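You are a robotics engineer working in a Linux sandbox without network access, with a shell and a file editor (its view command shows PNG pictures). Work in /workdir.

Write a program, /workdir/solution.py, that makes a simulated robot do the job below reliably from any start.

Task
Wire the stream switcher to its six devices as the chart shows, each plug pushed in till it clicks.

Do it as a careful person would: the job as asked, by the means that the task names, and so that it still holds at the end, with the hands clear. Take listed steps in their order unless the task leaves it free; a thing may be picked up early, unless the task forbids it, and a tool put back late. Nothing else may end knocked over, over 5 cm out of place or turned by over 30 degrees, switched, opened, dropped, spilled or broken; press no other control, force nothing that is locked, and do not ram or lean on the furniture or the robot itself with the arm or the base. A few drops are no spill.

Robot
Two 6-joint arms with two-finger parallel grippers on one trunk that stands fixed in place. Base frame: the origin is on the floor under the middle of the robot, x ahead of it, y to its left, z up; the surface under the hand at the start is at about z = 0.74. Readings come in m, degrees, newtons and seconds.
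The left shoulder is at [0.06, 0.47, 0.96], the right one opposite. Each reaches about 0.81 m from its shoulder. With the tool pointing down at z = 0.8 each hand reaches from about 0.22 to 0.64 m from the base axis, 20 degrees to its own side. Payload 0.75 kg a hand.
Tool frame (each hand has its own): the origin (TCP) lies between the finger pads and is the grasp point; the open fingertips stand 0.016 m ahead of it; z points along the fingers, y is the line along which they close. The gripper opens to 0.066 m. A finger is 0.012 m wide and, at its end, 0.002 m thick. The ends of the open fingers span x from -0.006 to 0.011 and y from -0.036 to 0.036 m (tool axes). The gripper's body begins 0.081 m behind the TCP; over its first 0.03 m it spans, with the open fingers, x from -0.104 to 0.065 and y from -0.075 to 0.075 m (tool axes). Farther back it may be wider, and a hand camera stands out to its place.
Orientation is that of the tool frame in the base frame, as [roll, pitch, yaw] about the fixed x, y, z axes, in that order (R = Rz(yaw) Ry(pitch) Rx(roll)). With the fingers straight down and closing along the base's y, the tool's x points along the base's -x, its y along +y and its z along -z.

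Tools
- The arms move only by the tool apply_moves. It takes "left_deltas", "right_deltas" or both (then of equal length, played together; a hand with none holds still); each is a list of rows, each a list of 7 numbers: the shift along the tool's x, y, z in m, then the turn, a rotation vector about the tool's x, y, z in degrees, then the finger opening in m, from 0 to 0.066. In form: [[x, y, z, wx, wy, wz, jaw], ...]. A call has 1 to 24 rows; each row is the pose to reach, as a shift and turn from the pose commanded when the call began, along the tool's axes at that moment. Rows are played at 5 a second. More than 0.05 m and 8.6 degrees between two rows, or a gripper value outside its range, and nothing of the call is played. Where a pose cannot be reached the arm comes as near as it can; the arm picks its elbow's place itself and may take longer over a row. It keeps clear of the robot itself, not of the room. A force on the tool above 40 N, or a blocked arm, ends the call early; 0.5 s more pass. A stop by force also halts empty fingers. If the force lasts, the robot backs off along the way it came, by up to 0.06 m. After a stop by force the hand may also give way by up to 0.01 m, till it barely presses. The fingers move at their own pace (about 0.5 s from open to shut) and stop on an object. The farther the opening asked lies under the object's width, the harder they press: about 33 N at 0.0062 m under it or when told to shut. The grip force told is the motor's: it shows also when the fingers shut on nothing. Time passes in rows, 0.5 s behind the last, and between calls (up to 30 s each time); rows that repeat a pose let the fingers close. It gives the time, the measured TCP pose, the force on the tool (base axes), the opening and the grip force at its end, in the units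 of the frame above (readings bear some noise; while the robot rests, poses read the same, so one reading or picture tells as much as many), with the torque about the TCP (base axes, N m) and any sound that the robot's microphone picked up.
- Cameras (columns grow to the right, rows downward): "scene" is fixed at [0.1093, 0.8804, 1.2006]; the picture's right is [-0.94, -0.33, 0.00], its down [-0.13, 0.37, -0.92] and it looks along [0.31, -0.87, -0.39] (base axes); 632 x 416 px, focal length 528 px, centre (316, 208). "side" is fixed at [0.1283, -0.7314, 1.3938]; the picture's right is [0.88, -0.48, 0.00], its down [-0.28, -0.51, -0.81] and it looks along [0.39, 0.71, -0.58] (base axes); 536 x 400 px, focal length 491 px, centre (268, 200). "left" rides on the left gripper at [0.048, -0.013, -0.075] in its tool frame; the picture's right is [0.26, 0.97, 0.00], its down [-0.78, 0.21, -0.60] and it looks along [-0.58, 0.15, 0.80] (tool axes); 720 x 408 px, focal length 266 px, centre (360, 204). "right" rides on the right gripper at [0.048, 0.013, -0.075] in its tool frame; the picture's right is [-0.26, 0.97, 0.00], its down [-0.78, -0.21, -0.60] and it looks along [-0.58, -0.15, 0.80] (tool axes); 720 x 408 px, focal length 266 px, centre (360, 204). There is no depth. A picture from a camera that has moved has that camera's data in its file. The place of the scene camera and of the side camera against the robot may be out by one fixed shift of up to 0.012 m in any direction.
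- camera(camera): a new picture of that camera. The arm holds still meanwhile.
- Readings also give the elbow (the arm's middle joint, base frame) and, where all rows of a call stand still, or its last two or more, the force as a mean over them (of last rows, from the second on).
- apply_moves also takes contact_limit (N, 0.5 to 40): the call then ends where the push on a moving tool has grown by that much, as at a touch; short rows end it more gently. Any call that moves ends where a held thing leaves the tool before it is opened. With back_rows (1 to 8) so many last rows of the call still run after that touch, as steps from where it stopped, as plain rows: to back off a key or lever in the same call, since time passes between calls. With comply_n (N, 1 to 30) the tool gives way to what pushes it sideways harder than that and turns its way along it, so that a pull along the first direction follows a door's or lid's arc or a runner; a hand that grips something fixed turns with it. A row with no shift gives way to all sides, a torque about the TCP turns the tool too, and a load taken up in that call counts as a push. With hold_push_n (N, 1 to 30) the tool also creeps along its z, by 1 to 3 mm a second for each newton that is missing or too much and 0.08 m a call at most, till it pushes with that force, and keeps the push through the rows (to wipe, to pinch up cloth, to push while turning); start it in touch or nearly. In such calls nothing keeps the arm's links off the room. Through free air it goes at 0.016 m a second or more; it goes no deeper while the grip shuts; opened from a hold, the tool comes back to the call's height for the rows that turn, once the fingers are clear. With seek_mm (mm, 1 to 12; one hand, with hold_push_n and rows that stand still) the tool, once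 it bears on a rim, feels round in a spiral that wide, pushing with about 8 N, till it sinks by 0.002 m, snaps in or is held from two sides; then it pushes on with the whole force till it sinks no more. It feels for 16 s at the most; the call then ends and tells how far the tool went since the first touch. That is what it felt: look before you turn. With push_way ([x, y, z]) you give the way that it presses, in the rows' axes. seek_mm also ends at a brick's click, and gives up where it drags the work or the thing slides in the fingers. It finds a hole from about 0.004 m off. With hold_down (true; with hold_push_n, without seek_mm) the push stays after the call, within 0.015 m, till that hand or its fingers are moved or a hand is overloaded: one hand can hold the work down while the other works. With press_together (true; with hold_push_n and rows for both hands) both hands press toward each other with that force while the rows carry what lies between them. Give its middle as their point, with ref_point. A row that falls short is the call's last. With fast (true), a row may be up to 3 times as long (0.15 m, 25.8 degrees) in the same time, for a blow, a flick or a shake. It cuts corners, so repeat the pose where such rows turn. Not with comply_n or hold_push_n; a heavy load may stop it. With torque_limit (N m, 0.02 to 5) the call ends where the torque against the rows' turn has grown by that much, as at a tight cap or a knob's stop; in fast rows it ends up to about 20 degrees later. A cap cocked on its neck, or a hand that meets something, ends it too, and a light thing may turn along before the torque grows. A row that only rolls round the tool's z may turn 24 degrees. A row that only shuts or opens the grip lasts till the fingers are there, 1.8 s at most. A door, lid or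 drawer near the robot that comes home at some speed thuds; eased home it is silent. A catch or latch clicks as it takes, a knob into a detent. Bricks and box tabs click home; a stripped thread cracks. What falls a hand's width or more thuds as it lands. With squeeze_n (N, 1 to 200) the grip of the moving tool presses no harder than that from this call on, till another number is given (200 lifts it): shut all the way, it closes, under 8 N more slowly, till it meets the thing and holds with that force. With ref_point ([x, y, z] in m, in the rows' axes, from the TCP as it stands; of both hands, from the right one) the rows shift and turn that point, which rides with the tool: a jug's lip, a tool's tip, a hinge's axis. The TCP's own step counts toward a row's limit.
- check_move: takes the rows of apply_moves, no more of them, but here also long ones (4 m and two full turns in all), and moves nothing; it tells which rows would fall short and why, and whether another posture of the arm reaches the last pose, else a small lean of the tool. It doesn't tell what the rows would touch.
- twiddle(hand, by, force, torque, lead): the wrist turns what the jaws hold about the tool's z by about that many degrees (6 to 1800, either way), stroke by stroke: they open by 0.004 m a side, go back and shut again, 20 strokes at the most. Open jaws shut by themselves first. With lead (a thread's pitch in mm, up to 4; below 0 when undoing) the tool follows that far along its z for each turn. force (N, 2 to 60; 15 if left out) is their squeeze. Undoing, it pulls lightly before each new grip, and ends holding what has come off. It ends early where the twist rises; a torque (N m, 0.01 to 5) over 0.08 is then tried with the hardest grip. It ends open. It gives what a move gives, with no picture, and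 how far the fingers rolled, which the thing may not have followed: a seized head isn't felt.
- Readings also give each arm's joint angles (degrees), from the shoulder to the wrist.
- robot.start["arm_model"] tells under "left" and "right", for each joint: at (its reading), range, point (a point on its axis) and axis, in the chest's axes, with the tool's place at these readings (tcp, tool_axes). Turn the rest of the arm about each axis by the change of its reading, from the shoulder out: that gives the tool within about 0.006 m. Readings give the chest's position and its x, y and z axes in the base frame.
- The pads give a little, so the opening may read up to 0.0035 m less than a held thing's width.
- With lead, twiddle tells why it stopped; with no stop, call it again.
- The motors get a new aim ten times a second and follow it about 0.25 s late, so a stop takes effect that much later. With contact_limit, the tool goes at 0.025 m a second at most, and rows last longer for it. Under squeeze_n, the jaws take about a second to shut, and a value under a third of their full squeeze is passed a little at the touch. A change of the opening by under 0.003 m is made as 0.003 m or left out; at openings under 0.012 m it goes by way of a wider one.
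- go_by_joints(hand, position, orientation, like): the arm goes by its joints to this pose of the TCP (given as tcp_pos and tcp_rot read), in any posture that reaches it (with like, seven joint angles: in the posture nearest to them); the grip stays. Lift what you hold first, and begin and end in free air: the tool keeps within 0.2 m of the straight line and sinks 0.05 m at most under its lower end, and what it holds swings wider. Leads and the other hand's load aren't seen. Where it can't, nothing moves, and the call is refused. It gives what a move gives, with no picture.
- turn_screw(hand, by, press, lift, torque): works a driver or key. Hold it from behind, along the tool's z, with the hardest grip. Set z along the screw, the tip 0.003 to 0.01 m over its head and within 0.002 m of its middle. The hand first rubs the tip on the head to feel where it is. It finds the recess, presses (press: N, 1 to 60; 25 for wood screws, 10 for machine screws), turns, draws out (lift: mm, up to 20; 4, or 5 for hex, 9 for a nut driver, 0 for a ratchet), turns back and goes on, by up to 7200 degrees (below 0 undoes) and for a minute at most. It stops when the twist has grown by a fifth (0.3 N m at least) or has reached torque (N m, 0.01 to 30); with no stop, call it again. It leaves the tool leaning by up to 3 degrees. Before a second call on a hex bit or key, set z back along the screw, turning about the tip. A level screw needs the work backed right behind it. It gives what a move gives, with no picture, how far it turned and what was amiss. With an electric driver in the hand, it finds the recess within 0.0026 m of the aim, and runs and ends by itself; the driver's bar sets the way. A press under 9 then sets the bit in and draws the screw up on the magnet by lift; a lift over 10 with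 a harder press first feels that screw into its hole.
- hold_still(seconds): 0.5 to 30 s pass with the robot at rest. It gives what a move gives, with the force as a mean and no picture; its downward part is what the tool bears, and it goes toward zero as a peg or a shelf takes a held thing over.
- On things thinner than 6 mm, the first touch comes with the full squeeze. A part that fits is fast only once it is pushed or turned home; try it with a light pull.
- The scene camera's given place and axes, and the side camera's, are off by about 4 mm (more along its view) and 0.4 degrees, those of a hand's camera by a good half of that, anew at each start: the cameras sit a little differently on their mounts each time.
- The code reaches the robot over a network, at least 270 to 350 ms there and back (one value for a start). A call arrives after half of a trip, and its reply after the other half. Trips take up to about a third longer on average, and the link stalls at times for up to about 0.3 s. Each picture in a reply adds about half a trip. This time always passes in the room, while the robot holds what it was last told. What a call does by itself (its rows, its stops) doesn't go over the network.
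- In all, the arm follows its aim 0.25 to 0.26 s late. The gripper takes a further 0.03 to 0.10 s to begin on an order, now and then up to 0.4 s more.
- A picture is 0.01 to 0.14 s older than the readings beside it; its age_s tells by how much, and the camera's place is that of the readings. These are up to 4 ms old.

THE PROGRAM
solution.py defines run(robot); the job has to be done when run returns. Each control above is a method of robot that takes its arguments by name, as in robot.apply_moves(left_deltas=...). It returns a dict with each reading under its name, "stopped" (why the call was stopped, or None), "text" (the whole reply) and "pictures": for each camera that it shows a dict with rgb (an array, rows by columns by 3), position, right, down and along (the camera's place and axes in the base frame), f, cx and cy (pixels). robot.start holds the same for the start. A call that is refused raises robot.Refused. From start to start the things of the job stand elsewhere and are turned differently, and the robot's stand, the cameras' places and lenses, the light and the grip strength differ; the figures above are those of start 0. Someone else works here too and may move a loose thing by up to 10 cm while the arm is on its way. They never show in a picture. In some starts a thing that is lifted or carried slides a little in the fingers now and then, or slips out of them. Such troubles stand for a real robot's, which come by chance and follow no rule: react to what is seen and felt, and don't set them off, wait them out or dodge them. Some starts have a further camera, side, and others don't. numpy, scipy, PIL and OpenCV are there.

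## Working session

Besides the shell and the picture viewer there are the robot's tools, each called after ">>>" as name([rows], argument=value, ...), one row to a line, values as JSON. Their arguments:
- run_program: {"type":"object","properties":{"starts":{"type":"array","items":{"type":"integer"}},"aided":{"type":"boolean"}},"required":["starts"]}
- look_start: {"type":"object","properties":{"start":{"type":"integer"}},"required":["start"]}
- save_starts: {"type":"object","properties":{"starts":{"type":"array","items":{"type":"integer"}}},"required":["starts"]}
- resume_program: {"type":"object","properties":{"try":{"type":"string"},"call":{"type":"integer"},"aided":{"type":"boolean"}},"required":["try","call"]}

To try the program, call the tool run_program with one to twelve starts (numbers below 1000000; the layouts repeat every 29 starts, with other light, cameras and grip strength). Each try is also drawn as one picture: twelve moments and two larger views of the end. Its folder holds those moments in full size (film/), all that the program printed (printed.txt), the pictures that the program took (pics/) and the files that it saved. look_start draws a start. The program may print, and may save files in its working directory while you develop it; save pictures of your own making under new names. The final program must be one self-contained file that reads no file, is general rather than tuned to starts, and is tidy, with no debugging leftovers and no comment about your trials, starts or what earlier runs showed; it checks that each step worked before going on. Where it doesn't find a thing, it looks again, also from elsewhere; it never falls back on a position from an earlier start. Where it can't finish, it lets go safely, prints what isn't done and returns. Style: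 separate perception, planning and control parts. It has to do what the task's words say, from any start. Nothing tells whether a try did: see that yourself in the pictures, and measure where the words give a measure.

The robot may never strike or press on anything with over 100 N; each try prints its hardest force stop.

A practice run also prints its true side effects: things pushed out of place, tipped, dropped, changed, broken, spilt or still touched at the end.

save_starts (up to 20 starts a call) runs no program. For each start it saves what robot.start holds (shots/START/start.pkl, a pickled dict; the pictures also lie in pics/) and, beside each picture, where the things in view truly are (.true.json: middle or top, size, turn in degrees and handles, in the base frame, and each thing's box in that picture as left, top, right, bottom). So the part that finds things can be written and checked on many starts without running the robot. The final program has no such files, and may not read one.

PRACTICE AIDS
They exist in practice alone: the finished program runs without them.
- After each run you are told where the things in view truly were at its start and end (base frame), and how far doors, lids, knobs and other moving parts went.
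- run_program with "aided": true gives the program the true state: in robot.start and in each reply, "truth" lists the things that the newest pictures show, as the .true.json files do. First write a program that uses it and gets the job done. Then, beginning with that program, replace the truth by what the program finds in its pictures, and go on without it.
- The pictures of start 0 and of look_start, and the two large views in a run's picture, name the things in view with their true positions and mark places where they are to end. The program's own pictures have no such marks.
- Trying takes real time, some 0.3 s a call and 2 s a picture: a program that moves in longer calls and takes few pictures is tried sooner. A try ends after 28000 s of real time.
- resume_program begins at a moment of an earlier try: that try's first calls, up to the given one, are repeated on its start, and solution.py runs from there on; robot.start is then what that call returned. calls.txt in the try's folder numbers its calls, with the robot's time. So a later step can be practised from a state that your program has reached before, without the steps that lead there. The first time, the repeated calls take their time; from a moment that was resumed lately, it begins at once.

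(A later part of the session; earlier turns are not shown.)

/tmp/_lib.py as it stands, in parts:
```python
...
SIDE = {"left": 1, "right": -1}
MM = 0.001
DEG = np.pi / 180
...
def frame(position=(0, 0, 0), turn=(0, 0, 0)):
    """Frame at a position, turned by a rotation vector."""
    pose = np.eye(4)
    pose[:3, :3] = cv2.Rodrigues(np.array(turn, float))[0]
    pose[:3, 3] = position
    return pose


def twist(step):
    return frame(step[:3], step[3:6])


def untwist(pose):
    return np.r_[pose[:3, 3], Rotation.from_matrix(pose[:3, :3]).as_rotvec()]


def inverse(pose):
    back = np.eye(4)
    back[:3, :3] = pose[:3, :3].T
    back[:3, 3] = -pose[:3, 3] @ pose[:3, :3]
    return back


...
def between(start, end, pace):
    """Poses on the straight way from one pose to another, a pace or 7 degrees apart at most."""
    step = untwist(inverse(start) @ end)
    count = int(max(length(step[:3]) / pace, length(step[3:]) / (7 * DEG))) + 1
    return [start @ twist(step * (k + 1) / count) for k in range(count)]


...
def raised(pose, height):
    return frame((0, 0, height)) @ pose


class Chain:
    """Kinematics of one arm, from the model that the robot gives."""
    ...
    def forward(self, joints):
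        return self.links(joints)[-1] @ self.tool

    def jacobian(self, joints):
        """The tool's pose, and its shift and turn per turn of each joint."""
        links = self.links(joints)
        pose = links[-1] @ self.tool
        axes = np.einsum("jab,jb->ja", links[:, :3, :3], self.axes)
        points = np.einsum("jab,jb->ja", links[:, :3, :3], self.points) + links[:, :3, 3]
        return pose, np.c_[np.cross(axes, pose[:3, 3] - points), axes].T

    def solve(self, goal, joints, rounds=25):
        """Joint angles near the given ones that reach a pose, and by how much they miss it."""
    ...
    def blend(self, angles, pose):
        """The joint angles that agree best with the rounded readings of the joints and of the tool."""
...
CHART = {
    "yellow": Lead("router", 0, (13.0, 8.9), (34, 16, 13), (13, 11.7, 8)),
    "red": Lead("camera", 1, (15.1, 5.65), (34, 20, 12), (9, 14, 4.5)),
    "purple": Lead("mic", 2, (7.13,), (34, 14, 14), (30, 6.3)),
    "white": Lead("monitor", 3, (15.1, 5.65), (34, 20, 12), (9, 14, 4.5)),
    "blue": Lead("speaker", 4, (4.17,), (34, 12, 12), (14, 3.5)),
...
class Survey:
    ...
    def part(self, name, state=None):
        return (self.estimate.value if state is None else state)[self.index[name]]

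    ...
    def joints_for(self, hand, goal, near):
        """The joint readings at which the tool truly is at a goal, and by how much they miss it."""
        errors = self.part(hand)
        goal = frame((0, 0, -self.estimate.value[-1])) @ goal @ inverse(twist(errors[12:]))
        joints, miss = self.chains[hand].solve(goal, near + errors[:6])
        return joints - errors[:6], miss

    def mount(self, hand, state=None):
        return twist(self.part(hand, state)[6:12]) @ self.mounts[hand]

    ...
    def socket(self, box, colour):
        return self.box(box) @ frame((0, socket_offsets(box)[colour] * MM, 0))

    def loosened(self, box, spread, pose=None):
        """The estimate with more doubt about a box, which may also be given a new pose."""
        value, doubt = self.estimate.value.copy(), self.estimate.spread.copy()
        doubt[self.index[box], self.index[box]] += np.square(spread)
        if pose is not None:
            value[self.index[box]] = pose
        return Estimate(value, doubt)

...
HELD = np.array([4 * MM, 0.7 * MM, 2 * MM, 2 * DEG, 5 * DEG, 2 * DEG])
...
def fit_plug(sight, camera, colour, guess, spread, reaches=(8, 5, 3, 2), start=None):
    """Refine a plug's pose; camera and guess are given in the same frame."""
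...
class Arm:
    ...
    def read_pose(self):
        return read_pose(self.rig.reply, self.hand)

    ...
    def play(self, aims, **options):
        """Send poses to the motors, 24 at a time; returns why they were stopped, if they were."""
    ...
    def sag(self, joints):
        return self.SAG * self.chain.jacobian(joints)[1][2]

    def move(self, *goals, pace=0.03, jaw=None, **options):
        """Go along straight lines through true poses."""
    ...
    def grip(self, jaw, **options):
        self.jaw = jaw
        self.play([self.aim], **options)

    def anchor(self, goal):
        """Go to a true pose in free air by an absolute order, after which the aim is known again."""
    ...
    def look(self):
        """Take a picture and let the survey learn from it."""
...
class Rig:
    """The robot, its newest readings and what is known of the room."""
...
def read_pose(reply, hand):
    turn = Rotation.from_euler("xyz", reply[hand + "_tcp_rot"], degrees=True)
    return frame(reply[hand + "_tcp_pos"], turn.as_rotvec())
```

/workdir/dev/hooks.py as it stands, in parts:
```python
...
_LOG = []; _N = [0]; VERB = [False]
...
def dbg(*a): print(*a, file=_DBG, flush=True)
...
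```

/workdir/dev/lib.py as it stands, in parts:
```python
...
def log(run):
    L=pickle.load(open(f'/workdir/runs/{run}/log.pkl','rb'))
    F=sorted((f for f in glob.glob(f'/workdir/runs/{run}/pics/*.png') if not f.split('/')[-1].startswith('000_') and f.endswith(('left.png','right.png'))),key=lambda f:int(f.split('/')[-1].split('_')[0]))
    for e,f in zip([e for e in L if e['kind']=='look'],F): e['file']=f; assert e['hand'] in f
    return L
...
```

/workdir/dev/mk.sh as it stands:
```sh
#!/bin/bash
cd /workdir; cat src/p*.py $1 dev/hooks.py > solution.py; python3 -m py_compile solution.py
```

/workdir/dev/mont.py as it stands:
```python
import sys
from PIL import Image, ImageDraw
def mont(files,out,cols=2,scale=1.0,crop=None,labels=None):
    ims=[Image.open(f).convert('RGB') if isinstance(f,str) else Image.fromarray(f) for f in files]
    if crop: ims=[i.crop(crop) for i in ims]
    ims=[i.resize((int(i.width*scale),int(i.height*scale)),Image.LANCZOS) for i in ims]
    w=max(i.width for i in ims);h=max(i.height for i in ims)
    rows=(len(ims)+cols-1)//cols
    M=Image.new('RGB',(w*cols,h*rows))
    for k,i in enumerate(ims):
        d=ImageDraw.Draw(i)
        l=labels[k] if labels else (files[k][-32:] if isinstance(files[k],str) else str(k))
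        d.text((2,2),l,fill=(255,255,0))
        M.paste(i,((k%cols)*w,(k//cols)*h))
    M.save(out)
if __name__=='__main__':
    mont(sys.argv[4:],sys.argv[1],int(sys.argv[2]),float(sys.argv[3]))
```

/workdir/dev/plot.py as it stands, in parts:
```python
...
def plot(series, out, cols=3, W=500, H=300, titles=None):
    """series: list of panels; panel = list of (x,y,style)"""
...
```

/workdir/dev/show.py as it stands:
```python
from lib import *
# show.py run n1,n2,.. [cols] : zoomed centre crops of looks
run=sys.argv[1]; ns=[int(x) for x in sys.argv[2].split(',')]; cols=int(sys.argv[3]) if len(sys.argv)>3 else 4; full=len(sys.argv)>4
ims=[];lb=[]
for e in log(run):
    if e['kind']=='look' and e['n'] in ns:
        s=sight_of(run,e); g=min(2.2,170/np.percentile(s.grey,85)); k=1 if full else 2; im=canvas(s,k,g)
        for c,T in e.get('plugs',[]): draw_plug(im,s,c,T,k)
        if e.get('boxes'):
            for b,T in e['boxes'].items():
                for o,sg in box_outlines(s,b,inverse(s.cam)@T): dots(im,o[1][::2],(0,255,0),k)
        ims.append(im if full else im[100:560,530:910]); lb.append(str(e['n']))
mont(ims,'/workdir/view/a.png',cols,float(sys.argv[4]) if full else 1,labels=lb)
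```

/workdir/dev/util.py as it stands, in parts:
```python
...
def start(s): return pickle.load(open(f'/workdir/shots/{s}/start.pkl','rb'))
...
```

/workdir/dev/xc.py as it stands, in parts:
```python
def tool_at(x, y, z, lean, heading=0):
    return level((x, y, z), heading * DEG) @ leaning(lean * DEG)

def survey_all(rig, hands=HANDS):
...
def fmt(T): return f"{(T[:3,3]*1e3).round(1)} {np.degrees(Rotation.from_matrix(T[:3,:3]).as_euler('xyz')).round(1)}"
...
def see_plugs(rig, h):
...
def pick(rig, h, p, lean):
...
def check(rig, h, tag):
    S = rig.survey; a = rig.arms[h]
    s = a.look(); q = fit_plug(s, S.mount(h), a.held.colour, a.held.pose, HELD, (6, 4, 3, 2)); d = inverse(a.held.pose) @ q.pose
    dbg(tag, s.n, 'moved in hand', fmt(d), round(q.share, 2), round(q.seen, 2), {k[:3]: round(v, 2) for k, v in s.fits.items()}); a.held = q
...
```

View /workdir/view/a.png

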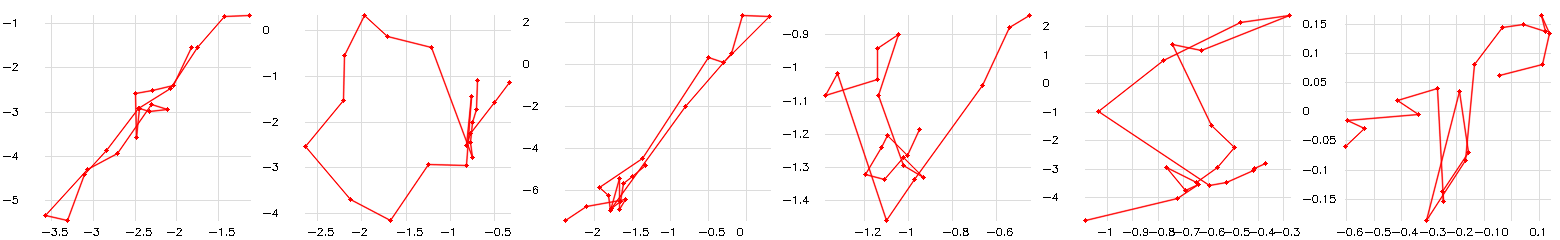

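```bash
cd /workdir/dev; cat > t15.py <<'EOF'
from lib import *
from plot import plot
P=[]
for run,n0,n1 in (('012_start0',3,45),('010_start0',2,99),('010_start5',2,99),('009_start0',3,46),('009_start17',3,46)):
    L=[e for e in log(run) if e['kind']=='call']; st=start(int(run.split('start')[1])); ch=Chain(st,'left'); A=[];B=[];W=[]
    for i,e in enumerate(L[:-1]):
        if not n0<=e['n']<=n1 or 'left_deltas' not in e['args']: continue
        r=e['reply']; q=ch.blend(np.radians(r['left_joint angles']),read_pose(r,'left')); J=ch.jacobian(q)[1]
        lead=ch.solve(L[i+1]['aim']['left'],q)[0]-q; G=-np.linalg.inv(J.T)
        A.append(np.c_[G*lead,(G*J[2])[:,[1,2,4]]]); W.append(np.r_[r['left_contact_force'],r['left_moment']])
    A=np.array(A);W=np.array(W)
    c=np.linalg.lstsq(A[:,:3].reshape(-1,9),W[:,:3].ravel(),rcond=None)[0]; R=W-A@c
    print(run,c.round(1),R.std(0).round(2),W.std(0).round(2))
    n=np.arange(len(W)); P+=[[(n,W[:,j]),(n,(A@c)[:,j])] for j in range(3)]
plot(P,'/workdir/view/a.png',3,500,170)
EOF
python3 t15.py
```

```text
012_start0 [ 81.3 113.2 100.5 -18.5  -7.8  -0.4  -5.7  -3.4 -12.3] [1.93 1.83 1.3  1.53 1.63 0.73] [10.28  8.14  3.2   0.1   0.1   0.11]
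010_start0 [  42.4   87.3   84.8 -147.6 -100.3   12.9   -3.3   -3.     1. ] [1.42 1.07 0.95 0.38 0.9  0.17] [1.66 1.44 3.04 0.07 0.09 0.08]
010_start5 [  56.2  117.3  114.6  -75.5 -101.6   10.1   -3.9   -3.6    1.2] [1.92 1.61 0.91 0.46 0.64 0.18] [2.4  2.4  2.84 0.06 0.09 0.06]
009_start0 [ 39.1 124.2  76.3  -4.6 -65.2   3.6  -4.7  -3.5  -7.2] [2.05 1.93 1.67 0.86 0.88 0.37] [6.45 5.19 3.35 0.07 0.08 0.08]
009_start17 [ 41.5 103.9  98.4 -11.2 -53.8  14.3  -3.5  -3.4   0.1] [1.5  1.21 1.24 0.86 0.9  0.36] [5.93 5.39 3.22 0.06 0.05 0.08]
```

View /workdir/view/a.png

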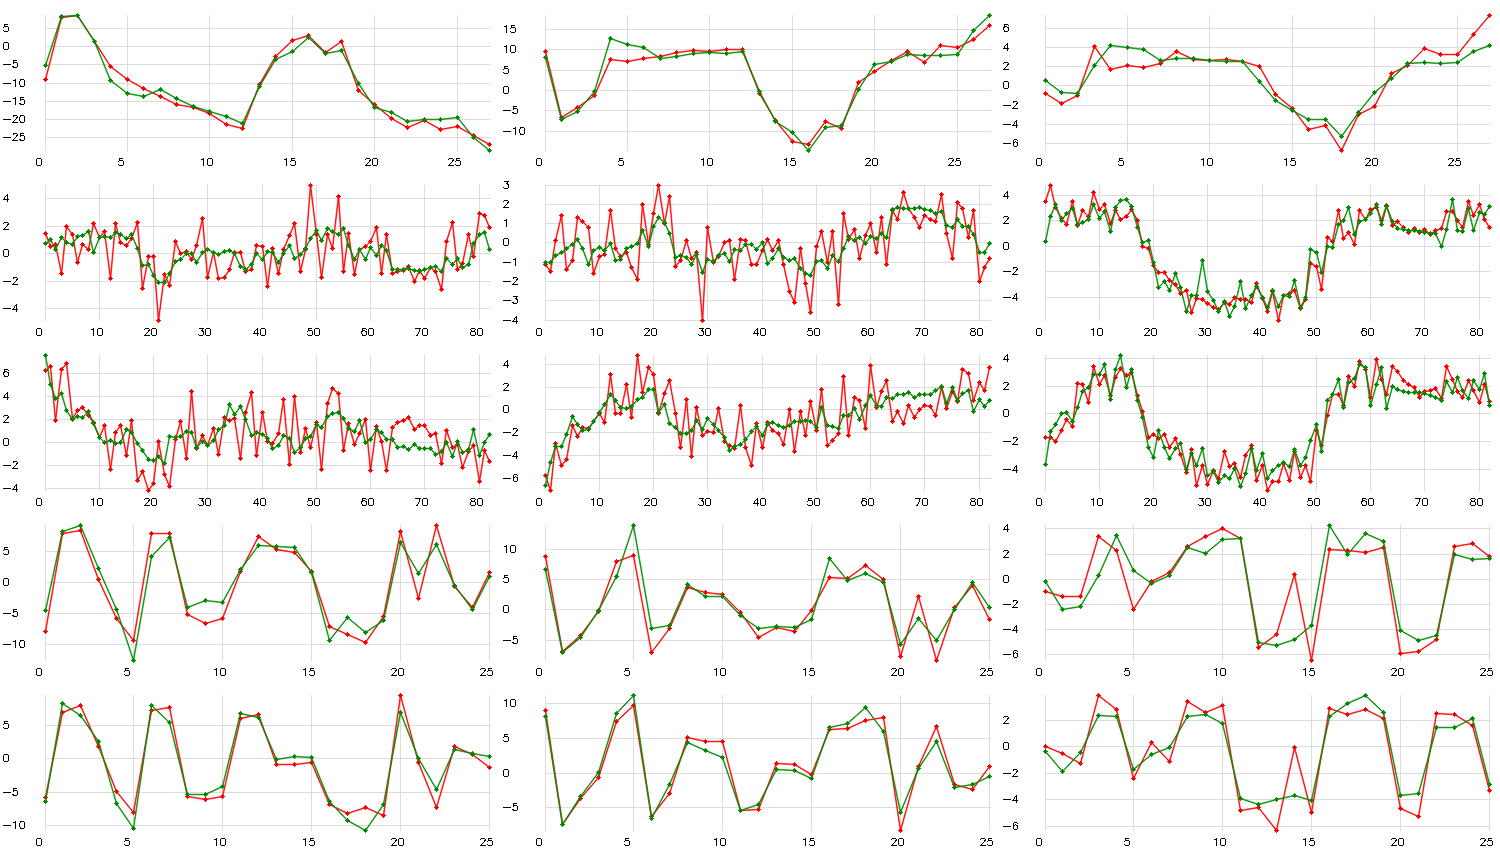

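```bash
cd /workdir; cat >> dev/xc.py <<'EOF'
STIFF = np.array([75, 130, 220, 78, 37, 10.])
def tip_frame(a): return a.held.pose @ frame((CHART[a.held.colour].tip[0] * MM, 0, 0))
def offset(rig, h, box):
    a = rig.arms[h]; return untwist(inverse(rig.survey.socket(box, a.held.colour)) @ a.pose @ tip_frame(a))
def aim_for(rig, h, box, depth, force=0, bias=np.zeros(6), back=False):
    a = rig.arms[h]; S = rig.survey; sock = S.socket(box, a.held.colour)
    at = lambda d: S.joints_for(h, sock @ frame((d, 0, 0)) @ twist(bias) @ inverse(tip_frame(a)), a.joints)[0]
    q = at(depth); way = (q - at(depth - 0.01)) * (-1 if back else 1)
    pose, J = a.chain.jacobian(q); f = sock[:3, 0] * force
    tau = J.T @ np.r_[f, np.cross(pose[:3, :3] @ a.held.pose[:3, 3], f)]
    return a.chain.forward(q + a.sag(q) + a.FRICTION * np.tanh(way / (0.15 * DEG)) + tau / STIFF)
def show(rig, h, box, tag, loose=(0.002, 0.0007, 0.01)):
    S = rig.survey; a = rig.arms[h]
    S.estimate = S.loosened(box, loose); s = a.look()
    q = fit_plug(s, S.mount(h), a.held.colour, a.held.pose, HELD * 0.3, (4, 3, 2)); a.held = q; o = offset(rig, h, box)
    _LOG[-1]['held'] = q.pose; _LOG[-1]['colour'] = q.colour; _LOG[-1]['box'] = box; _LOG[-1]['tag'] = tag
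    dbg('   ', tag, s.n, (o[:3] * 1e3).round(1), np.degrees(o[3:]).round(1), 'box', (S.part(box) * [1e3, 1e3, 57.3]).round(1), round(s.fits.get(box, 0), 2), 'held', fmt(q.pose), round(q.share, 2))
    return o
def peck(rig, h, box, bias, depth=0.004):
    a = rig.arms[h]
    back = aim_for(rig, h, box, -0.011, back=True); near = aim_for(rig, h, box, -0.003, bias=bias)
    a.play(between(a.aim, back, 0.006) + between(back, near, 0.004) + [near])
    o = show(rig, h, box, 'near', (0.0003, 0.0003, 0.002))
    bias = bias - 0.7 * o * [0, 1, 1, 0.5, 0.5, 0.5]
    a.play(between(a.aim, aim_for(rig, h, box, depth, bias=bias), 0.001))
    return bias, show(rig, h, box, 'peck')
def push(rig, h, box, bias):
    a = rig.arms[h]; F = 0; o = offset(rig, h, box); x = a.pose[0, 3]
    for k in range(45):
        if a.play(between(a.aim, aim_for(rig, h, box, o[0] + 0.0025, F, bias), 0.003)): a.aim = a.read_pose; break
        o = show(rig, h, box, f'push {F}')
        if 'click' in rig.reply['text'] or F >= 26: break
        F += 2 if a.pose[0, 3] - x < 0.0012 else 0; x = a.pose[0, 3]
    dbg(rig.reply['text'].split('chest axes')[1][55:])
    a.play(between(a.aim, aim_for(rig, h, box, o[0], 0, bias), 0.01)); show(rig, h, box, 'eased')
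EOF
cat > dev/x4.py <<'EOF'
def run(robot):
    rig = Rig(robot); S = rig.survey
    for h in survey_all(rig): pass
    for h, jobs in (('left', (('yellow', 'switcher', 28, min), ('purple', 'mic', 25, max))), ('right', (('blue', 'speaker', 25, max), ('green', 'switcher', 28, max)))):
        a = rig.arms[h]
        for c, box, lean, sel in jobs:
            plugs = [p for p in see_plugs(rig, h) if p.colour == c]
            if not plugs: continue
            p = sel(plugs, key=lambda p: p.pose[1, 3]); dbg('=====', c, box)
            pick(rig, h, p, lean * DEG)
            a.move(raised(S.socket(box, c) @ frame((-0.03, 0, 0)) @ inverse(tip_frame(a)), 0.02)); check(rig, h, 'carried')
            bias = np.zeros(6)
            for k in range(10):
                bias, o = peck(rig, h, box, bias)
                if o[0] > 0.0025 and k > 2: push(rig, h, box, bias); break
            a.held = None; a.grip(CHART[c].body[1] * MM + 0.01); a.look()
            a.move(raised(a.pose, 0.06), pace=0.02); a.look()
        a.anchor(tool_at(0.30, SIDE[h] * 0.33, 0.98, 0))
EOF
dev/mk.sh "dev/xc.py dev/x4.py"
```

```text
(no output)
```

>>> run_program(starts=[0,17])

```text
start 0: the program ran to its end; ended at 395 s after 296 calls; force stops 2, the hardest at 40 N; side effects: none; picture: runs/013_start0/film.png
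truly, at the start (base frame, m): yellow lead middle [0.346, 0.283, 0.744]; yellow plug middle [0.47, 0.308, 0.746], turned -94.0 degrees; yellow plug middle [0.465, 0.238, 0.746], turned -94.0 degrees; red lead middle [0.343, -0.02, 0.743]; red plug middle [0.464, 0.012, 0.746], turned -92.0 degrees; red plug middle [0.462, -0.058, 0.746], turned -92.0 degrees; purple lead middle [0.334, 0.357, 0.744]; purple plug middle [0.452, 0.421, 0.747], turned -76.0 degrees; purple plug middle [0.469, 0.353, 0.747], turned -77.0 degrees; white lead middle [0.319, 0.136, 0.743]; white plug middle [0.437, 0.177, 0.746], turned -87.0 degrees; white plug middle [0.441, 0.107, 0.746], turned -87.0 degrees; blue lead middle [0.36, -0.312, 0.743]; blue plug middle [0.485, -0.29, 0.746], turned -96.0 degrees; blue plug middle [0.477, -0.36, 0.746], turned -96.0 degrees; green lead middle [0.388, -0.141, 0.743]
truly, at the end (base frame, m): yellow lead middle [0.385, 0.209, 0.745]; yellow plug middle [0.482, 0.316, 0.746], turned -56.0 degrees; yellow plug middle [0.516, 0.148, 0.746], turned -102.0 degrees; red lead middle [0.343, -0.02, 0.743]; red plug middle [0.464, 0.012, 0.746], turned -92.0 degrees; red plug middle [0.461, -0.058, 0.746], turned -92.0 degrees; purple lead middle [0.403, 0.247, 0.748]; purple plug middle [0.544, 0.231, 0.763], turned -89.0 degrees; purple plug middle [0.464, 0.34, 0.747], turned -33.0 degrees; white lead middle [0.319, 0.136, 0.743]; white plug middle [0.437, 0.177, 0.746], turned -87.0 degrees; white plug middle [0.441, 0.107, 0.746], turned -87.0 degrees; blue lead middle [0.398, -0.29, 0.747]; blue plug middle [0.55, -0.275, 0.764], turned -90.0 degrees; blue plug middle [0.478, -0.36, 0.746], turned -99.0 degrees; green lead middle [0.394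, -0.111, 0.747]

start 17: the program ran to its end; ended at 419 s after 316 calls; force stops 1, the hardest at 40 N; side effects: none; picture: runs/013_start17/film.png
truly, at the start (base frame, m): yellow lead middle [0.378, 0.236, 0.743]; yellow plug middle [0.489, 0.296, 0.746], turned -78.0 degrees; yellow plug middle [0.504, 0.227, 0.746], turned -78.0 degrees; red lead middle [0.304, -0.03, 0.743]; red plug middle [0.416, 0.025, 0.746], turned -80.0 degrees; red plug middle [0.428, -0.044, 0.746], turned -80.0 degrees; purple lead middle [0.306, 0.425, 0.743]; purple plug middle [0.44, 0.438, 0.747], turned -99.0 degrees; purple plug middle [0.428, 0.369, 0.747], turned -99.0 degrees; white lead middle [0.36, 0.123, 0.743]; white plug middle [0.474, 0.173, 0.746], turned -83.0 degrees; white plug middle [0.483, 0.104, 0.746], turned -83.0 degrees; blue lead middle [0.306, -0.283, 0.743]; blue plug middle [0.426, -0.243, 0.746], turned -87.0 degrees; blue plug middle [0.43, -0.313, 0.746], turned -87.0 degrees; green lead middle [0.303, -0.107, 0.745]
truly, at the end (base frame, m): yellow lead middle [0.379, 0.2, 0.744]; yellow plug middle [0.49, 0.294, 0.746], turned -68.0 degrees; yellow plug middle [0.503, 0.143, 0.746], turned -94.0 degrees; red lead middle [0.308, -0.036, 0.743]; red plug middle [0.416, 0.025, 0.746], turned -81.0 degrees; red plug middle [0.438, -0.083, 0.746], turned -95.0 degrees; purple lead middle [0.402, 0.281, 0.748]; purple plug middle [0.558, 0.23, 0.764], turned -90.0 degrees; purple plug middle [0.447, 0.359, 0.747], turned -37.0 degrees; white lead middle [0.36, 0.123, 0.743]; white plug middle [0.474, 0.173, 0.746], turned -83.0 degrees; white plug middle [0.483, 0.104, 0.746], turned -83.0 degrees; blue lead middle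 [0.381, -0.263, 0.743]; blue plug middle [0.521, -0.268, 0.746], turned -101.0 degrees; blue plug middle [0.466, -0.346, 0.746], turned -112.0 degrees; green lead middle [0.333, -0.083, 0.744]
```

```bash
cd /workdir; grep -v "^  #" runs/013_start0/dbg.txt | grep -E "=====|peck|push|eased|near|Error|click|sound" | sed 's/held.*\] //; s/  */ /g' | cut -c1-120; grep -E "^  #.*(\['|limit)" runs/013_start0/dbg.txt | cut -c1-250
```

```text
===== yellow switcher
 near 48 [-4. -1.3 1.4] [-0.2 0.2 0.5] box [552.2 31.5 -1.1] 1.0 1.0
 peck 50 [-0.2 -0.4 1. ] [0.4 0.1 0.5] box [552.2 31.2 -1.2] 1.0 1.0
 near 52 [-3. -0.7 1.3] [-0.1 -0.2 0.1] box [552.2 31.2 -1.2] 1.0 1.0
 peck 54 [ 0.1 -0.2 1.2] [0.3 0.1 0.4] box [552. 31.2 -1.2] 1.0 1.0
 near 56 [-2.7 0.6 -0.8] [ 0. 0.1 -0.1] box [552.1 31.1 -1.2] 1.0 1.0
 peck 58 [ 0.3 -0.3 1. ] [ 0.2 -1. 0.2] box [552.1 31.2 -1.2] 1.0 1.0
 near 60 [-2.3 0.8 0.5] [-0.1 -0.3 -0.1] box [552.1 31.1 -1.2] 1.0 1.0
 peck 62 [-0.3 -0.1 1.1] [0.1 0.5 0.2] box [552.2 31. -1.2] 1.0 1.0
 near 64 [-3.1 -2. 0.1] [-0.2 -0.1 -0.3] box [552.2 31. -1.2] 1.0 1.0
 peck 66 [-2. -2.3 -1.5] [ 0.1 0.3 -0.6] box [552.1 30.9 -1.2] 0.99 1.0
 near 68 [-2.7 0.3 0.5] [-0.2 -0.1 0.1] box [552.1 31. -1.2] 1.0 1.0
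 peck 70 [0.8 0.1 1. ] [ 0.1 -0.7 0.1] box [552.1 31.1 -1.2] 1.0 1.0
 near 72 [-3.2 1. -1.3] [ 0. 0.1 -0.1] box [552.1 31. -1.2] 1.0 1.0
 peck 74 [0.2 0.1 0.9] [0.3 0.2 0.1] box [552.1 31. -1.2] 1.0 1.0
 near 76 [-4. -0. 1.2] [-0. -0.2 -0.2] box [552.1 31. -1.2] 1.0 1.0
 peck 78 [ 0.3 -0.5 1. ] [0.3 0.5 0.5] box [552.2 31.1 -1.2] 1.0 1.0
 near 80 [-2.8 -0.9 0.2] [-0.1 0. -0. ] box [552.1 31.1 -1.2] 1.0 1.0
 peck 82 [-0.4 -0.3 0.9] [ 0.2 -0.7 0. ] box [552.2 31. -1.2] 1.0 1.0
 near 84 [-2.6 0.1 -0.7] [ 0.2 -0. 0.1] box [552.2 31. -1.2] 1.0 1.0
 peck 86 [-0. -0.4 0.9] [ 0.6 -0.1 0.2] box [552.2 31. -1.2] 1.0 1.0
===== purple mic
 near 112 [-2.9 -1.4 2.2] [-0.4 1.1 -0.1] box [559.2 220. 1.4] 0 0.82
 peck 114 [ 2. -0.3 0.3] [-0.3 1.1 -0.1] box [559. 220.1 1.4] 1.0 0.83
 near 116 [-2.2 -0.3 0.4] [ 0. 0.4 -0.2] box [559. 220.1 1.4] 1.0 0.81
 peck 118 [ 0.8 0.4 -0.8] [0.1 0.7 0.1] box [559. 220. 1.4] 0 0.91
 near 120 [-2.4 0.8 -0.9] [-0.3 0.3 0.3] box [559.1 220.1 1.3] 1.0 0.94
 peck 122 [ 1.1 0.1 -0.4] [ 0.1 -0. 0.2] box [559.1 220.1 1.3] 0 0.96
 near 124 [-2.1 -0.6 0. ] [-0.2 -0.5 -0.2] box [559.1 220.1 1.3] 1.0 0.98
 peck 126 [ 4.5 -0. 0.9] [ 0.3 -0.8 0.1] box [559. 220.1 1.3] 0 0.96
 push 0 128 [ 6.5 -0.1 0.8] [ 0.3 -0.5 -0. ] box [559. 220.1 1.3] 0 0.94
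 push 0 130 [ 8.4 -0.3 0.4] [ 0.5 -0.2 0.1] box [559. 220.1 1.3] 0 0.96
 push 0 132 [ 8.4 -0.6 0.4] [0.4 0. 0.2] box [559. 220.1 1.3] 0 1.0
 push 2 134 [ 9.7 -0.6 0.3] [ 0.6 -0.2 0.2] box [559. 220.1 1.3] 0 0.96
 push 4 136 [11.4 -1.3 0.6] [ 0.2 -0.3 -0.1] box [559. 220.1 1.3] 0 0.96
 push 4 138 [11.9 -1.4 0.7] [ 0. -0.5 0. ] box [559. 220.1 1.3] 0 0.96
 push 6 140 [19.3 2.1 1.9] [-0. -1. 0.1] box [559. 220.2 1.3] 0.21 0.96
 push 6 142 [22.3 1.1 0.5] [-0.2 -0.4 0.4] box [559. 220.2 1.3] 0.11 0.96
 push 6 144 [23.4 1.5 0.6] [ 0.1 -0.4 0.6] box [559. 220.2 1.3] 0.17 0.91
 push 8 146 [27.6 2. 0.3] [-0.2 -0.4 0.3] box [559. 220.1 1.3] 0.2 0.94
 push 8 148 [28.8 2. 0.5] [-0.1 -0.3 0.5] box [559. 220.1 1.3] 0.2 0.91
 push 10 150 [29. 1.8 0.6] [-0.2 -0. 0.3] box [559. 220.1 1.3] 0.26 0.96
 eased 153 [28.9 2.1 0.5] [0.3 0. 0.2] box [559. 220.1 1.3] 0.21 0.86
===== blue speaker
 near 180 [-4.2 2.4 -1. ] [ 0.3 -0.5 -0.1] box [ 560.9 -284.7 -1.3] 1.0 0.97
 peck 182 [ 1.5 1.6 -0.9] [ 0.1 0.1 -0. ] box [ 560.8 -284.7 -1.3] 0 1.0
 near 184 [-3. 0.8 -0.7] [ 0.1 0. -0.2] box [ 560.9 -284.7 -1.3] 0 1.0
 peck 186 [ 2.3 0.6 -0.2] [-0.1 -0. -0. ] box [ 560.8 -284.8 -1.3] 0 1.0
 near 188 [-3.1 -0.3 0.3] [ 0.1 -0. 0.3] box [ 560.9 -284.7 -1.3] 0 1.0
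 peck 190 [ 3.7 -0.2 0.2] [-0. 0. 0.] box [ 560.8 -284.8 -1.3] 0 1.0
 near 192 [-3.1 -0.1 0.3] [-0.1 -0.1 -0. ] box [ 560.8 -284.8 -1.3] 0 1.0
 peck 194 [ 2.2 0.4 -0.6] [-0.2 -0. 0.1] box [ 560.8 -284.8 -1.3] 0 1.0
 near 196 [-2.6 -1. -1.4] [0.4 0.1 0. ] box [ 560.9 -284.7 -1.3] 0 1.0
 peck 198 [3.6 0. 0.1] [-0.4 -0.4 0.1] box [ 560.8 -284.8 -1.3] 0 1.0
 push 0 200 [ 4.3 -0. 0.1] [-0.3 0.2 -0.3] box [ 560.8 -284.8 -1.3] 0 1.0
 push 2 202 [ 5.3 -0.1 0.1] [-0.1 0.3 -0. ] box [ 561.2 -284.4 -1.7] 1.0 1.0
 push 2 204 [ 5.7 -0.2 0.2] [-0. 0.2 -0.1] box [ 561.2 -284.6 -1.6] 1.0 1.0
 push 4 206 [ 8.5 -0.3 0.2] [-0. 0.2 -0.1] box [ 561.2 -284.6 -1.5] 0.87 0.94
 push 4 208 [ 8.8 -0.3 0.2] [ 0.2 0.1 -0.4] box [ 561.2 -284.7 -1.3] 1.0 1.0
 push 6 210 [ 9.2 -0.2 0.2] [ 0. 0.4 -0.3] box [ 561.1 -284.7 -1.2] 1.0 1.0
 push 8 212 [9.8 0. 0.2] [ 0.2 0.3 -0.3] box [ 561.1 -284.7 -1.3] 1.0 1.0
 push 10 214 [10.4 0.1 0.3] [ 0.3 0.3 -0.3] box [ 560.9 -284.8 -1.2] 1.0 1.0
 push 12 216 [10.8 -0.4 0.2] [ 0.4 0.2 -0.2] box [ 560.9 -284.8 -1.3] 1.0 1.0
 push 14 218 [13.5 -0. 0.3] [ 0.3 -0. -0.1] box [ 560.8 -284.8 -1.4] 1.0 0.97
 push 14 220 [15. 0. 0.1] [ 0.7 0.1 -0.4] box [ 560.8 -284.8 -1.3] 0.96 0.97
 push 14 222 [14.9 0.1 0.1] [ 0.6 0.1 -0.5] box [ 560.8 -284.8 -1.2] 1.0 1.0
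 push 16 224 [15.1 0.2 -0.2] [ 0.5 -0.1 0. ] box [ 560.7 -284.8 -1.3] 1.0 1.0
 eased 227 [14.5 -0. 0.3] [ 0. -0.3 -0.2] box [ 561.3 -284.8 -1. ] 1.0 1.0
===== green switcher
 near 253 [-0.7 6.6 18.2] [ 1.2 -2.6 0.3] box [552.2 30.1 -1.3] 1.0 0.97
 peck 255 [0.8 8.9 6.7] [ 0.4 -2.8 -0.9] box [552.2 29.9 -1.3] 1.0 0.41
 near 257 [0.8 1.4 7. ] [ 0.3 -3.2 -1.7] box [552.1 29.9 -1.3] 1.0 0.51
 peck 259 [0.4 5.8 1. ] [ 0.5 -0.5 0.2] box [552.2 30.1 -1.3] 1.0 0.75
 near 261 [0.4 2.2 1.2] [ 0.7 -0.9 0.4] box [552.1 30.2 -1.3] 1.0 0.69
 peck 263 [-0.1 5.6 -1.9] [0.5 0.7 0.9] box [552.2 30.1 -1.3] 1.0 0.75
 near 265 [ 0.2 1.4 -0.1] [ 0.2 -0.5 0.4] box [552.2 30.3 -1.3] 1.0 0.75
 peck 267 [ 0. 4.1 -3.3] [0.3 1. 1.1] box [552.2 30.2 -1.3] 1.0 0.84
 near 269 [ 0.6 -0.2 -2.1] [0.3 0.6 0.9] box [552.1 30.4 -1.3] 1.0 0.81
 peck 271 [ 0.8 -0.8 -4.7] [-0.4 1.2 0.7] box [552.3 30.4 -1.2] 1.0 0.87
 near 273 [ 0.7 -0.9 0.6] [ 0.1 -0.2 0.7] box [552.2 30.5 -1.2] 1.0 0.89
 peck 275 [ 2.3 -0.6 -1. ] [-0.3 1.4 0.4] box [552.3 30.5 -1.2] 1.0 0.96
 near 277 [ 1.3 -1.3 0.6] [ 0.2 -0.1 -0.1] box [552.2 30.4 -1.2] 1.0 0.97
 peck 279 [ 1.5 -0.3 -0.7] [-0. 3.2 0. ] box [552.4 30.5 -1.3] 1.0 0.96
 near 281 [ 1. -0.8 -0.5] [-0.1 1.3 -0.7] box [552.3 30.7 -1.2] 1.0 0.97
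 peck 283 [ 2. -0. -0.8] [-0.5 2.2 -0. ] box [552.4 30.5 -1.3] 1.0 0.99
 near 285 [ 0.6 -0.4 -0.5] [-0.3 0.4 -0.2] box [552.3 30.5 -1.3] 1.0 0.97
 peck 287 [ 1.6 0.2 -0.9] [-0.4 1.4 0.2] box [552.4 30.4 -1.3] 1.0 0.97
 near 289 [ 0.7 -0.4 -0.6] [0.2 0.9 0.2] box [552.3 30.6 -1.3] 1.0 0.97
 peck 291 [ 1.9 -0.3 -1.1] [-0.3 1.8 0.3] box [552.4 30.6 -1.3] 1.0 0.96
  #151 t197.4 l [541.1 222.2 776. ] F[-3.2, 1.8, 2.2] w0.0128 2 (left hand): the force on the tool passed its limit at 40 N (the readings are from after the  
  #219 t278.6 r [ 540.9 -283.   778.6] F[-34.2, -9.3, 5.3] w0.0109  ['heard: snap']
  #225 t283.9 r [ 540.4 -282.2  778.1] F[2.4, 1.7, 0.9] w0.0109 2 (right hand): the force on the tool passed its limit at 40 N (the readings are from after the 
```

```bash
cd /workdir; awk '/===== purple/,/===== green/' runs/013_start0/dbg.txt | grep -B1 -E "push|eased" | grep "^  #" | cut -c1-90 | sed 's/  */ /g'; grep -v "^  #" runs/013_start17/dbg.txt | grep -E "=====|peck|push|eased|Error|click|sound" | sed 's/held.*\] //; s/  */ /g' | cut -c1-120; grep -E "^  #.*(\['|limit)" runs/013_start17/dbg.txt | cut -c1-250; cd dev; python3 show.py 013_start0 50,58,70,78,114,126,138,150 4
```

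```text
 #127 t175.8 l [518.9 219. 775.5] F[-7.7, 3.2, 2.7] w0.0128 
 #129 t177.3 l [520.5 218.9 775.1] F[-9.1, 4.7, 3.1] w0.0128 
 #131 t179.0 l [521.4 218.4 775.2] F[-10.6, 5.7, 5.8] w0.0128 
 #133 t180.8 l [522.2 218.3 774.9] F[-14.5, 6.1, 4.3] w0.0128 
 #135 t182.6 l [523.9 217.8 775. ] F[-14.4, 3.9, 4.1] w0.0128 
 #137 t184.2 l [524.4 217.9 775.2] F[-12.9, 5.4, 2.9] w0.0128 
 #139 t186.0 l [531.4 221.7 776. ] F[-11.6, 4.7, 0.2] w0.0128 
 #141 t188.0 l [534.6 220.4 775.4] F[-17.8, 6.5, 1.4] w0.0128 
 #143 t189.9 l [535.6 220.4 774.9] F[-22.1, 8.4, 5.2] w0.0128 
 #145 t191.7 l [539.8 221.5 775.3] F[-18.4, 5.3, 3.0] w0.0128 
 #147 t193.5 l [541.1 221.5 775.4] F[-25.6, 9.6, 4.2] w0.0128 
 #149 t195.3 l [541.5 221.2 775.4] F[-30.5, 10.7, 3.6] w0.0128 
 #152 t198.8 l [540.8 221.8 776. ] F[-9.2, 5.3, -0.4] w0.0128 
 #199 t261.7 r [ 530.2 -282.6 778.8] F[-12.1, -4.4, 4.2] w0.0109 
 #201 t263.4 r [ 531.2 -282.3 778.6] F[-12.3, -3.3, 3.3] w0.0109 
 #203 t265.0 r [ 532. -282.7 778.8] F[-14.9, -5.4, 3.0] w0.0109 
 #205 t266.8 r [ 534.3 -282.6 778.7] F[-12.5, -3.9, 1.2] w0.0109 
 #207 t268.4 r [ 534.9 -283. 778.7] F[-18.1, -5.1, 3.8] w0.0109 
 #209 t270.2 r [ 535.3 -283.2 778.9] F[-18.1, -5.6, 4.2] w0.0109 
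 #211 t271.9 r [ 536.2 -283. 779. ] F[-19.8, -4.9, 5.1] w0.0109 
 #213 t273.6 r [ 536.4 -283. 778.6] F[-25.7, -6.2, 5.6] w0.0109 
 #215 t275.4 r [ 536.7 -283.3 778.6] F[-30.2, -7.8, 5.9] w0.0109 
 #217 t277.1 r [ 539.3 -283.4 778.7] F[-27.8, -6.7, 2.5] w0.0109 
 #219 t278.6 r [ 540.9 -283. 778.6] F[-34.2, -9.3, 5.3] w0.0109 ['heard: snap']
 #221 t280.2 r [ 540.7 -282.9 778.6] F[-36.7, -8.7, 5.3] w0.0109 
 #223 t282.1 r [ 540.8 -283.2 778.5] F[-35.3, -7.7, 6.6] w0.0109 
 #226 t285.1 r [ 540.2 -282.5 778.8] F[-3.8, -0.7, -6.4] w0.0109 
===== yellow switcher
 peck 49 [-0.1 -0.5 -0.4] [-0. 0.4 0.3] box [539.2 35.3 3.9] 1.0 0.92
 peck 53 [ 0. -0.4 -0.4] [0.2 0.4 0.3] box [539.3 35.6 3.9] 1.0 0.92
 peck 57 [1. 0. 1.2] [ 0.1 -1.1 0.2] box [539.5 35.5 3.9] 1.0 0.92
 peck 61 [-0.4 -0.7 -0.9] [ 0.3 0.5 -0.2] box [539.3 35.5 3.9] 1.0 0.92
 peck 65 [ 1.1 -0.4 1.1] [ 0.2 -0.5 0.4] box [539. 35.7 3.9] 1.0 0.9
 peck 69 [ 0.2 -0.8 -0.2] [0.3 0.2 0. ] box [539.2 35.7 3.9] 1.0 0.98
 peck 73 [ 0.4 -0.5 0.6] [ 0.4 -0.8 0.1] box [539.1 35.5 3.9] 1.0 0.92
 peck 77 [-0. -0.6 0.8] [ 0.4 -0.3 0.2] box [539.2 35.7 3.9] 1.0 0.94
 peck 81 [ 1.3 -0.3 1.2] [ 0.2 -1.1 -0.1] box [539. 35.6 3.9] 1.0 1.0
 peck 85 [ 0.9 -0.5 1. ] [-0.1 -1.1 0.1] box [539.1 35.6 3.9] 1.0 1.0
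===== purple mic
 peck 113 [4.4 0.2 0.3] [-0.1 0.4 -0.5] box [564.3 228.3 -0.2] 0 0.98
 peck 117 [3.8 0. 0. ] [0.3 0.4 0.1] box [563.9 228.3 -0.2] 0 0.98
 peck 121 [ 2. -1.4 0.1] [ 0.2 -0. 0.1] box [563.9 228.3 -0.2] 0 0.9
 peck 125 [3.3 0.3 0.8] [0.3 0.1 0.2] box [563.8 228.3 -0.2] 0 0.98
 push 0 127 [4.6 0.1 0.8] [0.3 0.2 0.2] box [563.8 228.3 -0.2] 0 0.96
 push 0 129 [6.1 0.1 0.4] [0.4 0.5 0.4] box [563.8 228.3 -0.2] 0 0.9
 push 0 131 [ 8.3 -0.1 0.5] [ 0.3 -0.2 0.3] box [563.8 228.3 -0.2] 0 0.89
 push 0 133 [9.9 0.1 0.4] [0.3 0.3 0.1] box [563.8 228.3 -0.2] 0 0.9
 push 0 135 [10.5 -0.1 0.5] [0.4 0.1 0.1] box [563.8 228.3 -0.2] 0 0.94
 push 2 137 [11.8 -0.4 0.5] [0.2 0.3 0.2] box [563.8 228.3 -0.2] 0 1.0
 push 2 139 [12.3 -0.4 0.4] [0.4 0.1 0.1] box [563.8 228.3 -0.2] 0 0.96
 push 4 141 [15.6 -0.2 0.6] [-0.1 -0.4 0.2] box [564. 228.4 -0.3] 1.0 0.94
 push 4 143 [17.6 -0.7 0.6] [-0.3 0. 0.2] box [564. 228.7 -0.2] 1.0 0.98
 push 4 145 [18. -0.6 0.7] [-0.3 0.3 0.1] box [564.2 228.5 -0.2] 1.0 0.96
 push 6 147 [19.4 -0.4 0.9] [-0.2 -0.4 -0.1] box [564.3 228.2 -0.1] 1.0 0.94
 push 6 149 [19.8 -0.6 0.2] [-0.1 0.6 0.3] box [564.3 228.2 -0.1] 1.0 0.96
 push 8 151 [19.8 -0.6 0.2] [0. 0.7 0.1] box [564.3 228.2 -0. ] 1.0 0.94
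 push 10 153 [24.2 -0.7 0.9] [-0.6 -0.6 0.3] box [564.3 228.1 -0.1] 1.0 0.96
 push 10 155 [29.3 -0.1 1. ] [-0.8 -0.6 0.5] box [564.4 228.1 -0.3] 1.0 0.93
 push 10 157 [29.6 -0.4 0.6] [-0.5 -0.1 0.3] box [564.4 228.1 -0.3] 1.0 0.98
 push 12 159 [29.8 -0.5 0.5] [-0.5 0.5 0.2] box [564.4 228.1 -0.3] 1.0 0.94
 push 14 161 [29.8 -0.6 0.4] [-0.4 0.8 0.2] box [564.4 228. -0.3] 1.0 0.92
 push 16 163 [29.6 -0.3 0.6] [-0.3 0.4 0.5] box [564.5 228.1 -0.3] 1.0 0.94
 push 18 165 [29.7 -0.4 0.1] [-0.4 0.3 0.1] box [564.5 228. -0.3] 1.0 0.94
 push 20 167 [29.4 -0.2 0.3] [-0.5 0.3 0.3] box [564.5 228. -0.3] 1.0 0.96
 eased 170 [29.3 -0.5 0.7] [-0. -0.1 0.4] box [564.5 228. -0.3] 1.0 1.0
===== blue speaker
 peck 199 [ 2.7 0.3 -0.6] [-0.2 0.5 -0.3] box [ 561.8 -277.1 -0.4] 0.87 1.0
 peck 203 [ 4. 0. -0.2] [0. 0. 0.1] box [ 561.7 -277.2 -0.5] 0.94 1.0
 peck 207 [ 3.3 -0.1 -0.1] [-0.4 -0.2 0.1] box [ 561.7 -277.1 -0.5] 0.93 1.0
 peck 211 [ 3.2 0. -0.2] [-0.1 0.1 -0.2] box [ 561.6 -277.1 -0.5] 0.94 1.0
 push 0 213 [ 4.8 -0.1 -0.4] [-0.3 0.2 -0.3] box [ 561.6 -277.1 -0.5] 1.0 1.0
 push 0 215 [ 5. -0.1 -0.5] [-0.4 0.4 -0.3] box [ 561.6 -277.1 -0.5] 1.0 1.0
 push 2 217 [ 5.5 -0.4 -0.1] [-0.3 0.3 -0.2] box [ 562. -276.9 -0.5] 1.0 1.0
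 push 4 219 [ 8.5 -0. -0.3] [ 0. 0.2 -0.2] box [ 562. -277.2 -0.4] 1.0 1.0
 push 4 221 [ 9.2 -0.2 -0.2] [ 0.2 0.3 -0.1] box [ 562. -277.2 -0.3] 1.0 1.0
 push 6 223 [10.3 -0.1 -0.6] [ 0.2 0.2 -0. ] box [ 562. -277.2 -0.3] 1.0 1.0
 push 8 225 [10.6 -0.1 -0.6] [ 0.2 0.3 -0. ] box [ 562. -277.2 -0.3] 1.0 1.0
 push 10 227 [11.1 0.1 -0.6] [ 0.5 0.4 -0.2] box [ 561.9 -277.2 -0.3] 1.0 1.0
 push 12 229 [15. -0.1 0.4] [0.7 0.1 0. ] box [ 561.9 -277.2 -0.3] 0.95 1.0
 push 12 231 [15. -0.1 0.3] [0.7 0.2 0. ] box [ 561.9 -277.2 -0.3] 0.95 1.0
 push 14 233 [14.6 -0.1 -0.1] [ 0.7 0.2 -0.1] box [ 561.9 -277.2 -0.3] 0.95 1.0
 push 16 235 [14.5 -0. 0.1] [ 0.7 0.2 -0.1] box [ 561.9 -277.2 -0.3] 0.95 1.0
 push 18 237 [14.5 -0.1 0. ] [ 0.6 -0.2 -0.1] box [ 561.9 -277.1 -0.3] 0.95 1.0
 push 20 239 [14.6 -0.1 0.2] [ 0.6 -0.1 0.1] box [ 561.9 -277.2 -0.4] 0.95 1.0
 push 22 241 [14.5 -0.1 0.3] [ 0.6 -0. 0. ] box [ 561.9 -277.2 -0.4] 0.95 1.0
 push 24 243 [14.3 -0.3 0.4] [ 0.7 0. -0.1] box [ 561.9 -277.1 -0.3] 0.95 1.0
 push 26 245 [14.3 -0.3 0.4] [ 0.8 0.1 -0. ] box [ 561.9 -277.1 -0.4] 0.95 1.0
 eased 247 [-12.3 5.1 -13.5] [-1.9 -0.3 -0.3] box [ 561.7 -277.2 -0.3] 1.0 0.83
===== green switcher
 peck 275 [-39.6 17.8 -8.7] [-0.1 3. 2. ] box [538.9 35.3 3.8] 0.93 0.0
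 peck 279 [-36.9 3.3 -8. ] [-0.5 2.4 1. ] box [538.6 35.3 3.9] 0.95 0.0
 peck 283 [-33.7 -11.6 -7.4] [-1.2 2.3 -0.4] box [538.4 35.3 3.8] 1.0 0.0
 peck 287 [-33.5 -9.2 -1.2] [-1. 1.4 -0.6] box [538.4 35.5 3.8] 0.99 0.0
 peck 291 [-34.2 -5.3 1. ] [-0.8 1. -0.8] box [538.6 35.8 3.9] 0.99 0.0
 peck 295 [-33.9 -2.4 1.1] [-0.5 0.7 -0.3] box [538.7 36.1 4. ] 0.98 0.0
 peck 299 [-34.6 -1.9 3. ] [-0.1 0.4 -0.4] box [538.5 36. 4. ] 0.96 0.0
 peck 303 [-34.2 -2.6 1.9] [-0.1 0.2 -0.5] box [538.5 36.3 4. ] 0.97 0.0
 peck 307 [-33.9 -3.2 1.7] [-0. 0.2 -0.4] box [538.4 36.3 4. ] 0.97 0.0
 peck 311 [-34. -1.4 3.5] [ 0.2 -0. -0.3] box [538.5 36.4 4. ] 0.95 0.0
  #154 t203.8 l [547.7 227.8 777.3] F[-20.0, 5.7, -1.6] w0.0128  ['heard: snap']
  #168 t216.7 l [549.  228.1 777.2] F[-1.6, 2.1, 0.4] w0.0128 2 (left hand): the force on the tool passed its limit at 40 N (the readings are from after the  
  #228 t289.8 r [ 545.  -276.5  780.4] F[-19.6, -3.9, 2.7] w0.0108  ['heard: snap']
  #246 t307.3 r [ 518.9 -270.4  766.3] F[0.4, -0.3, 0.8] w0.0108  ['heard: pop']
```

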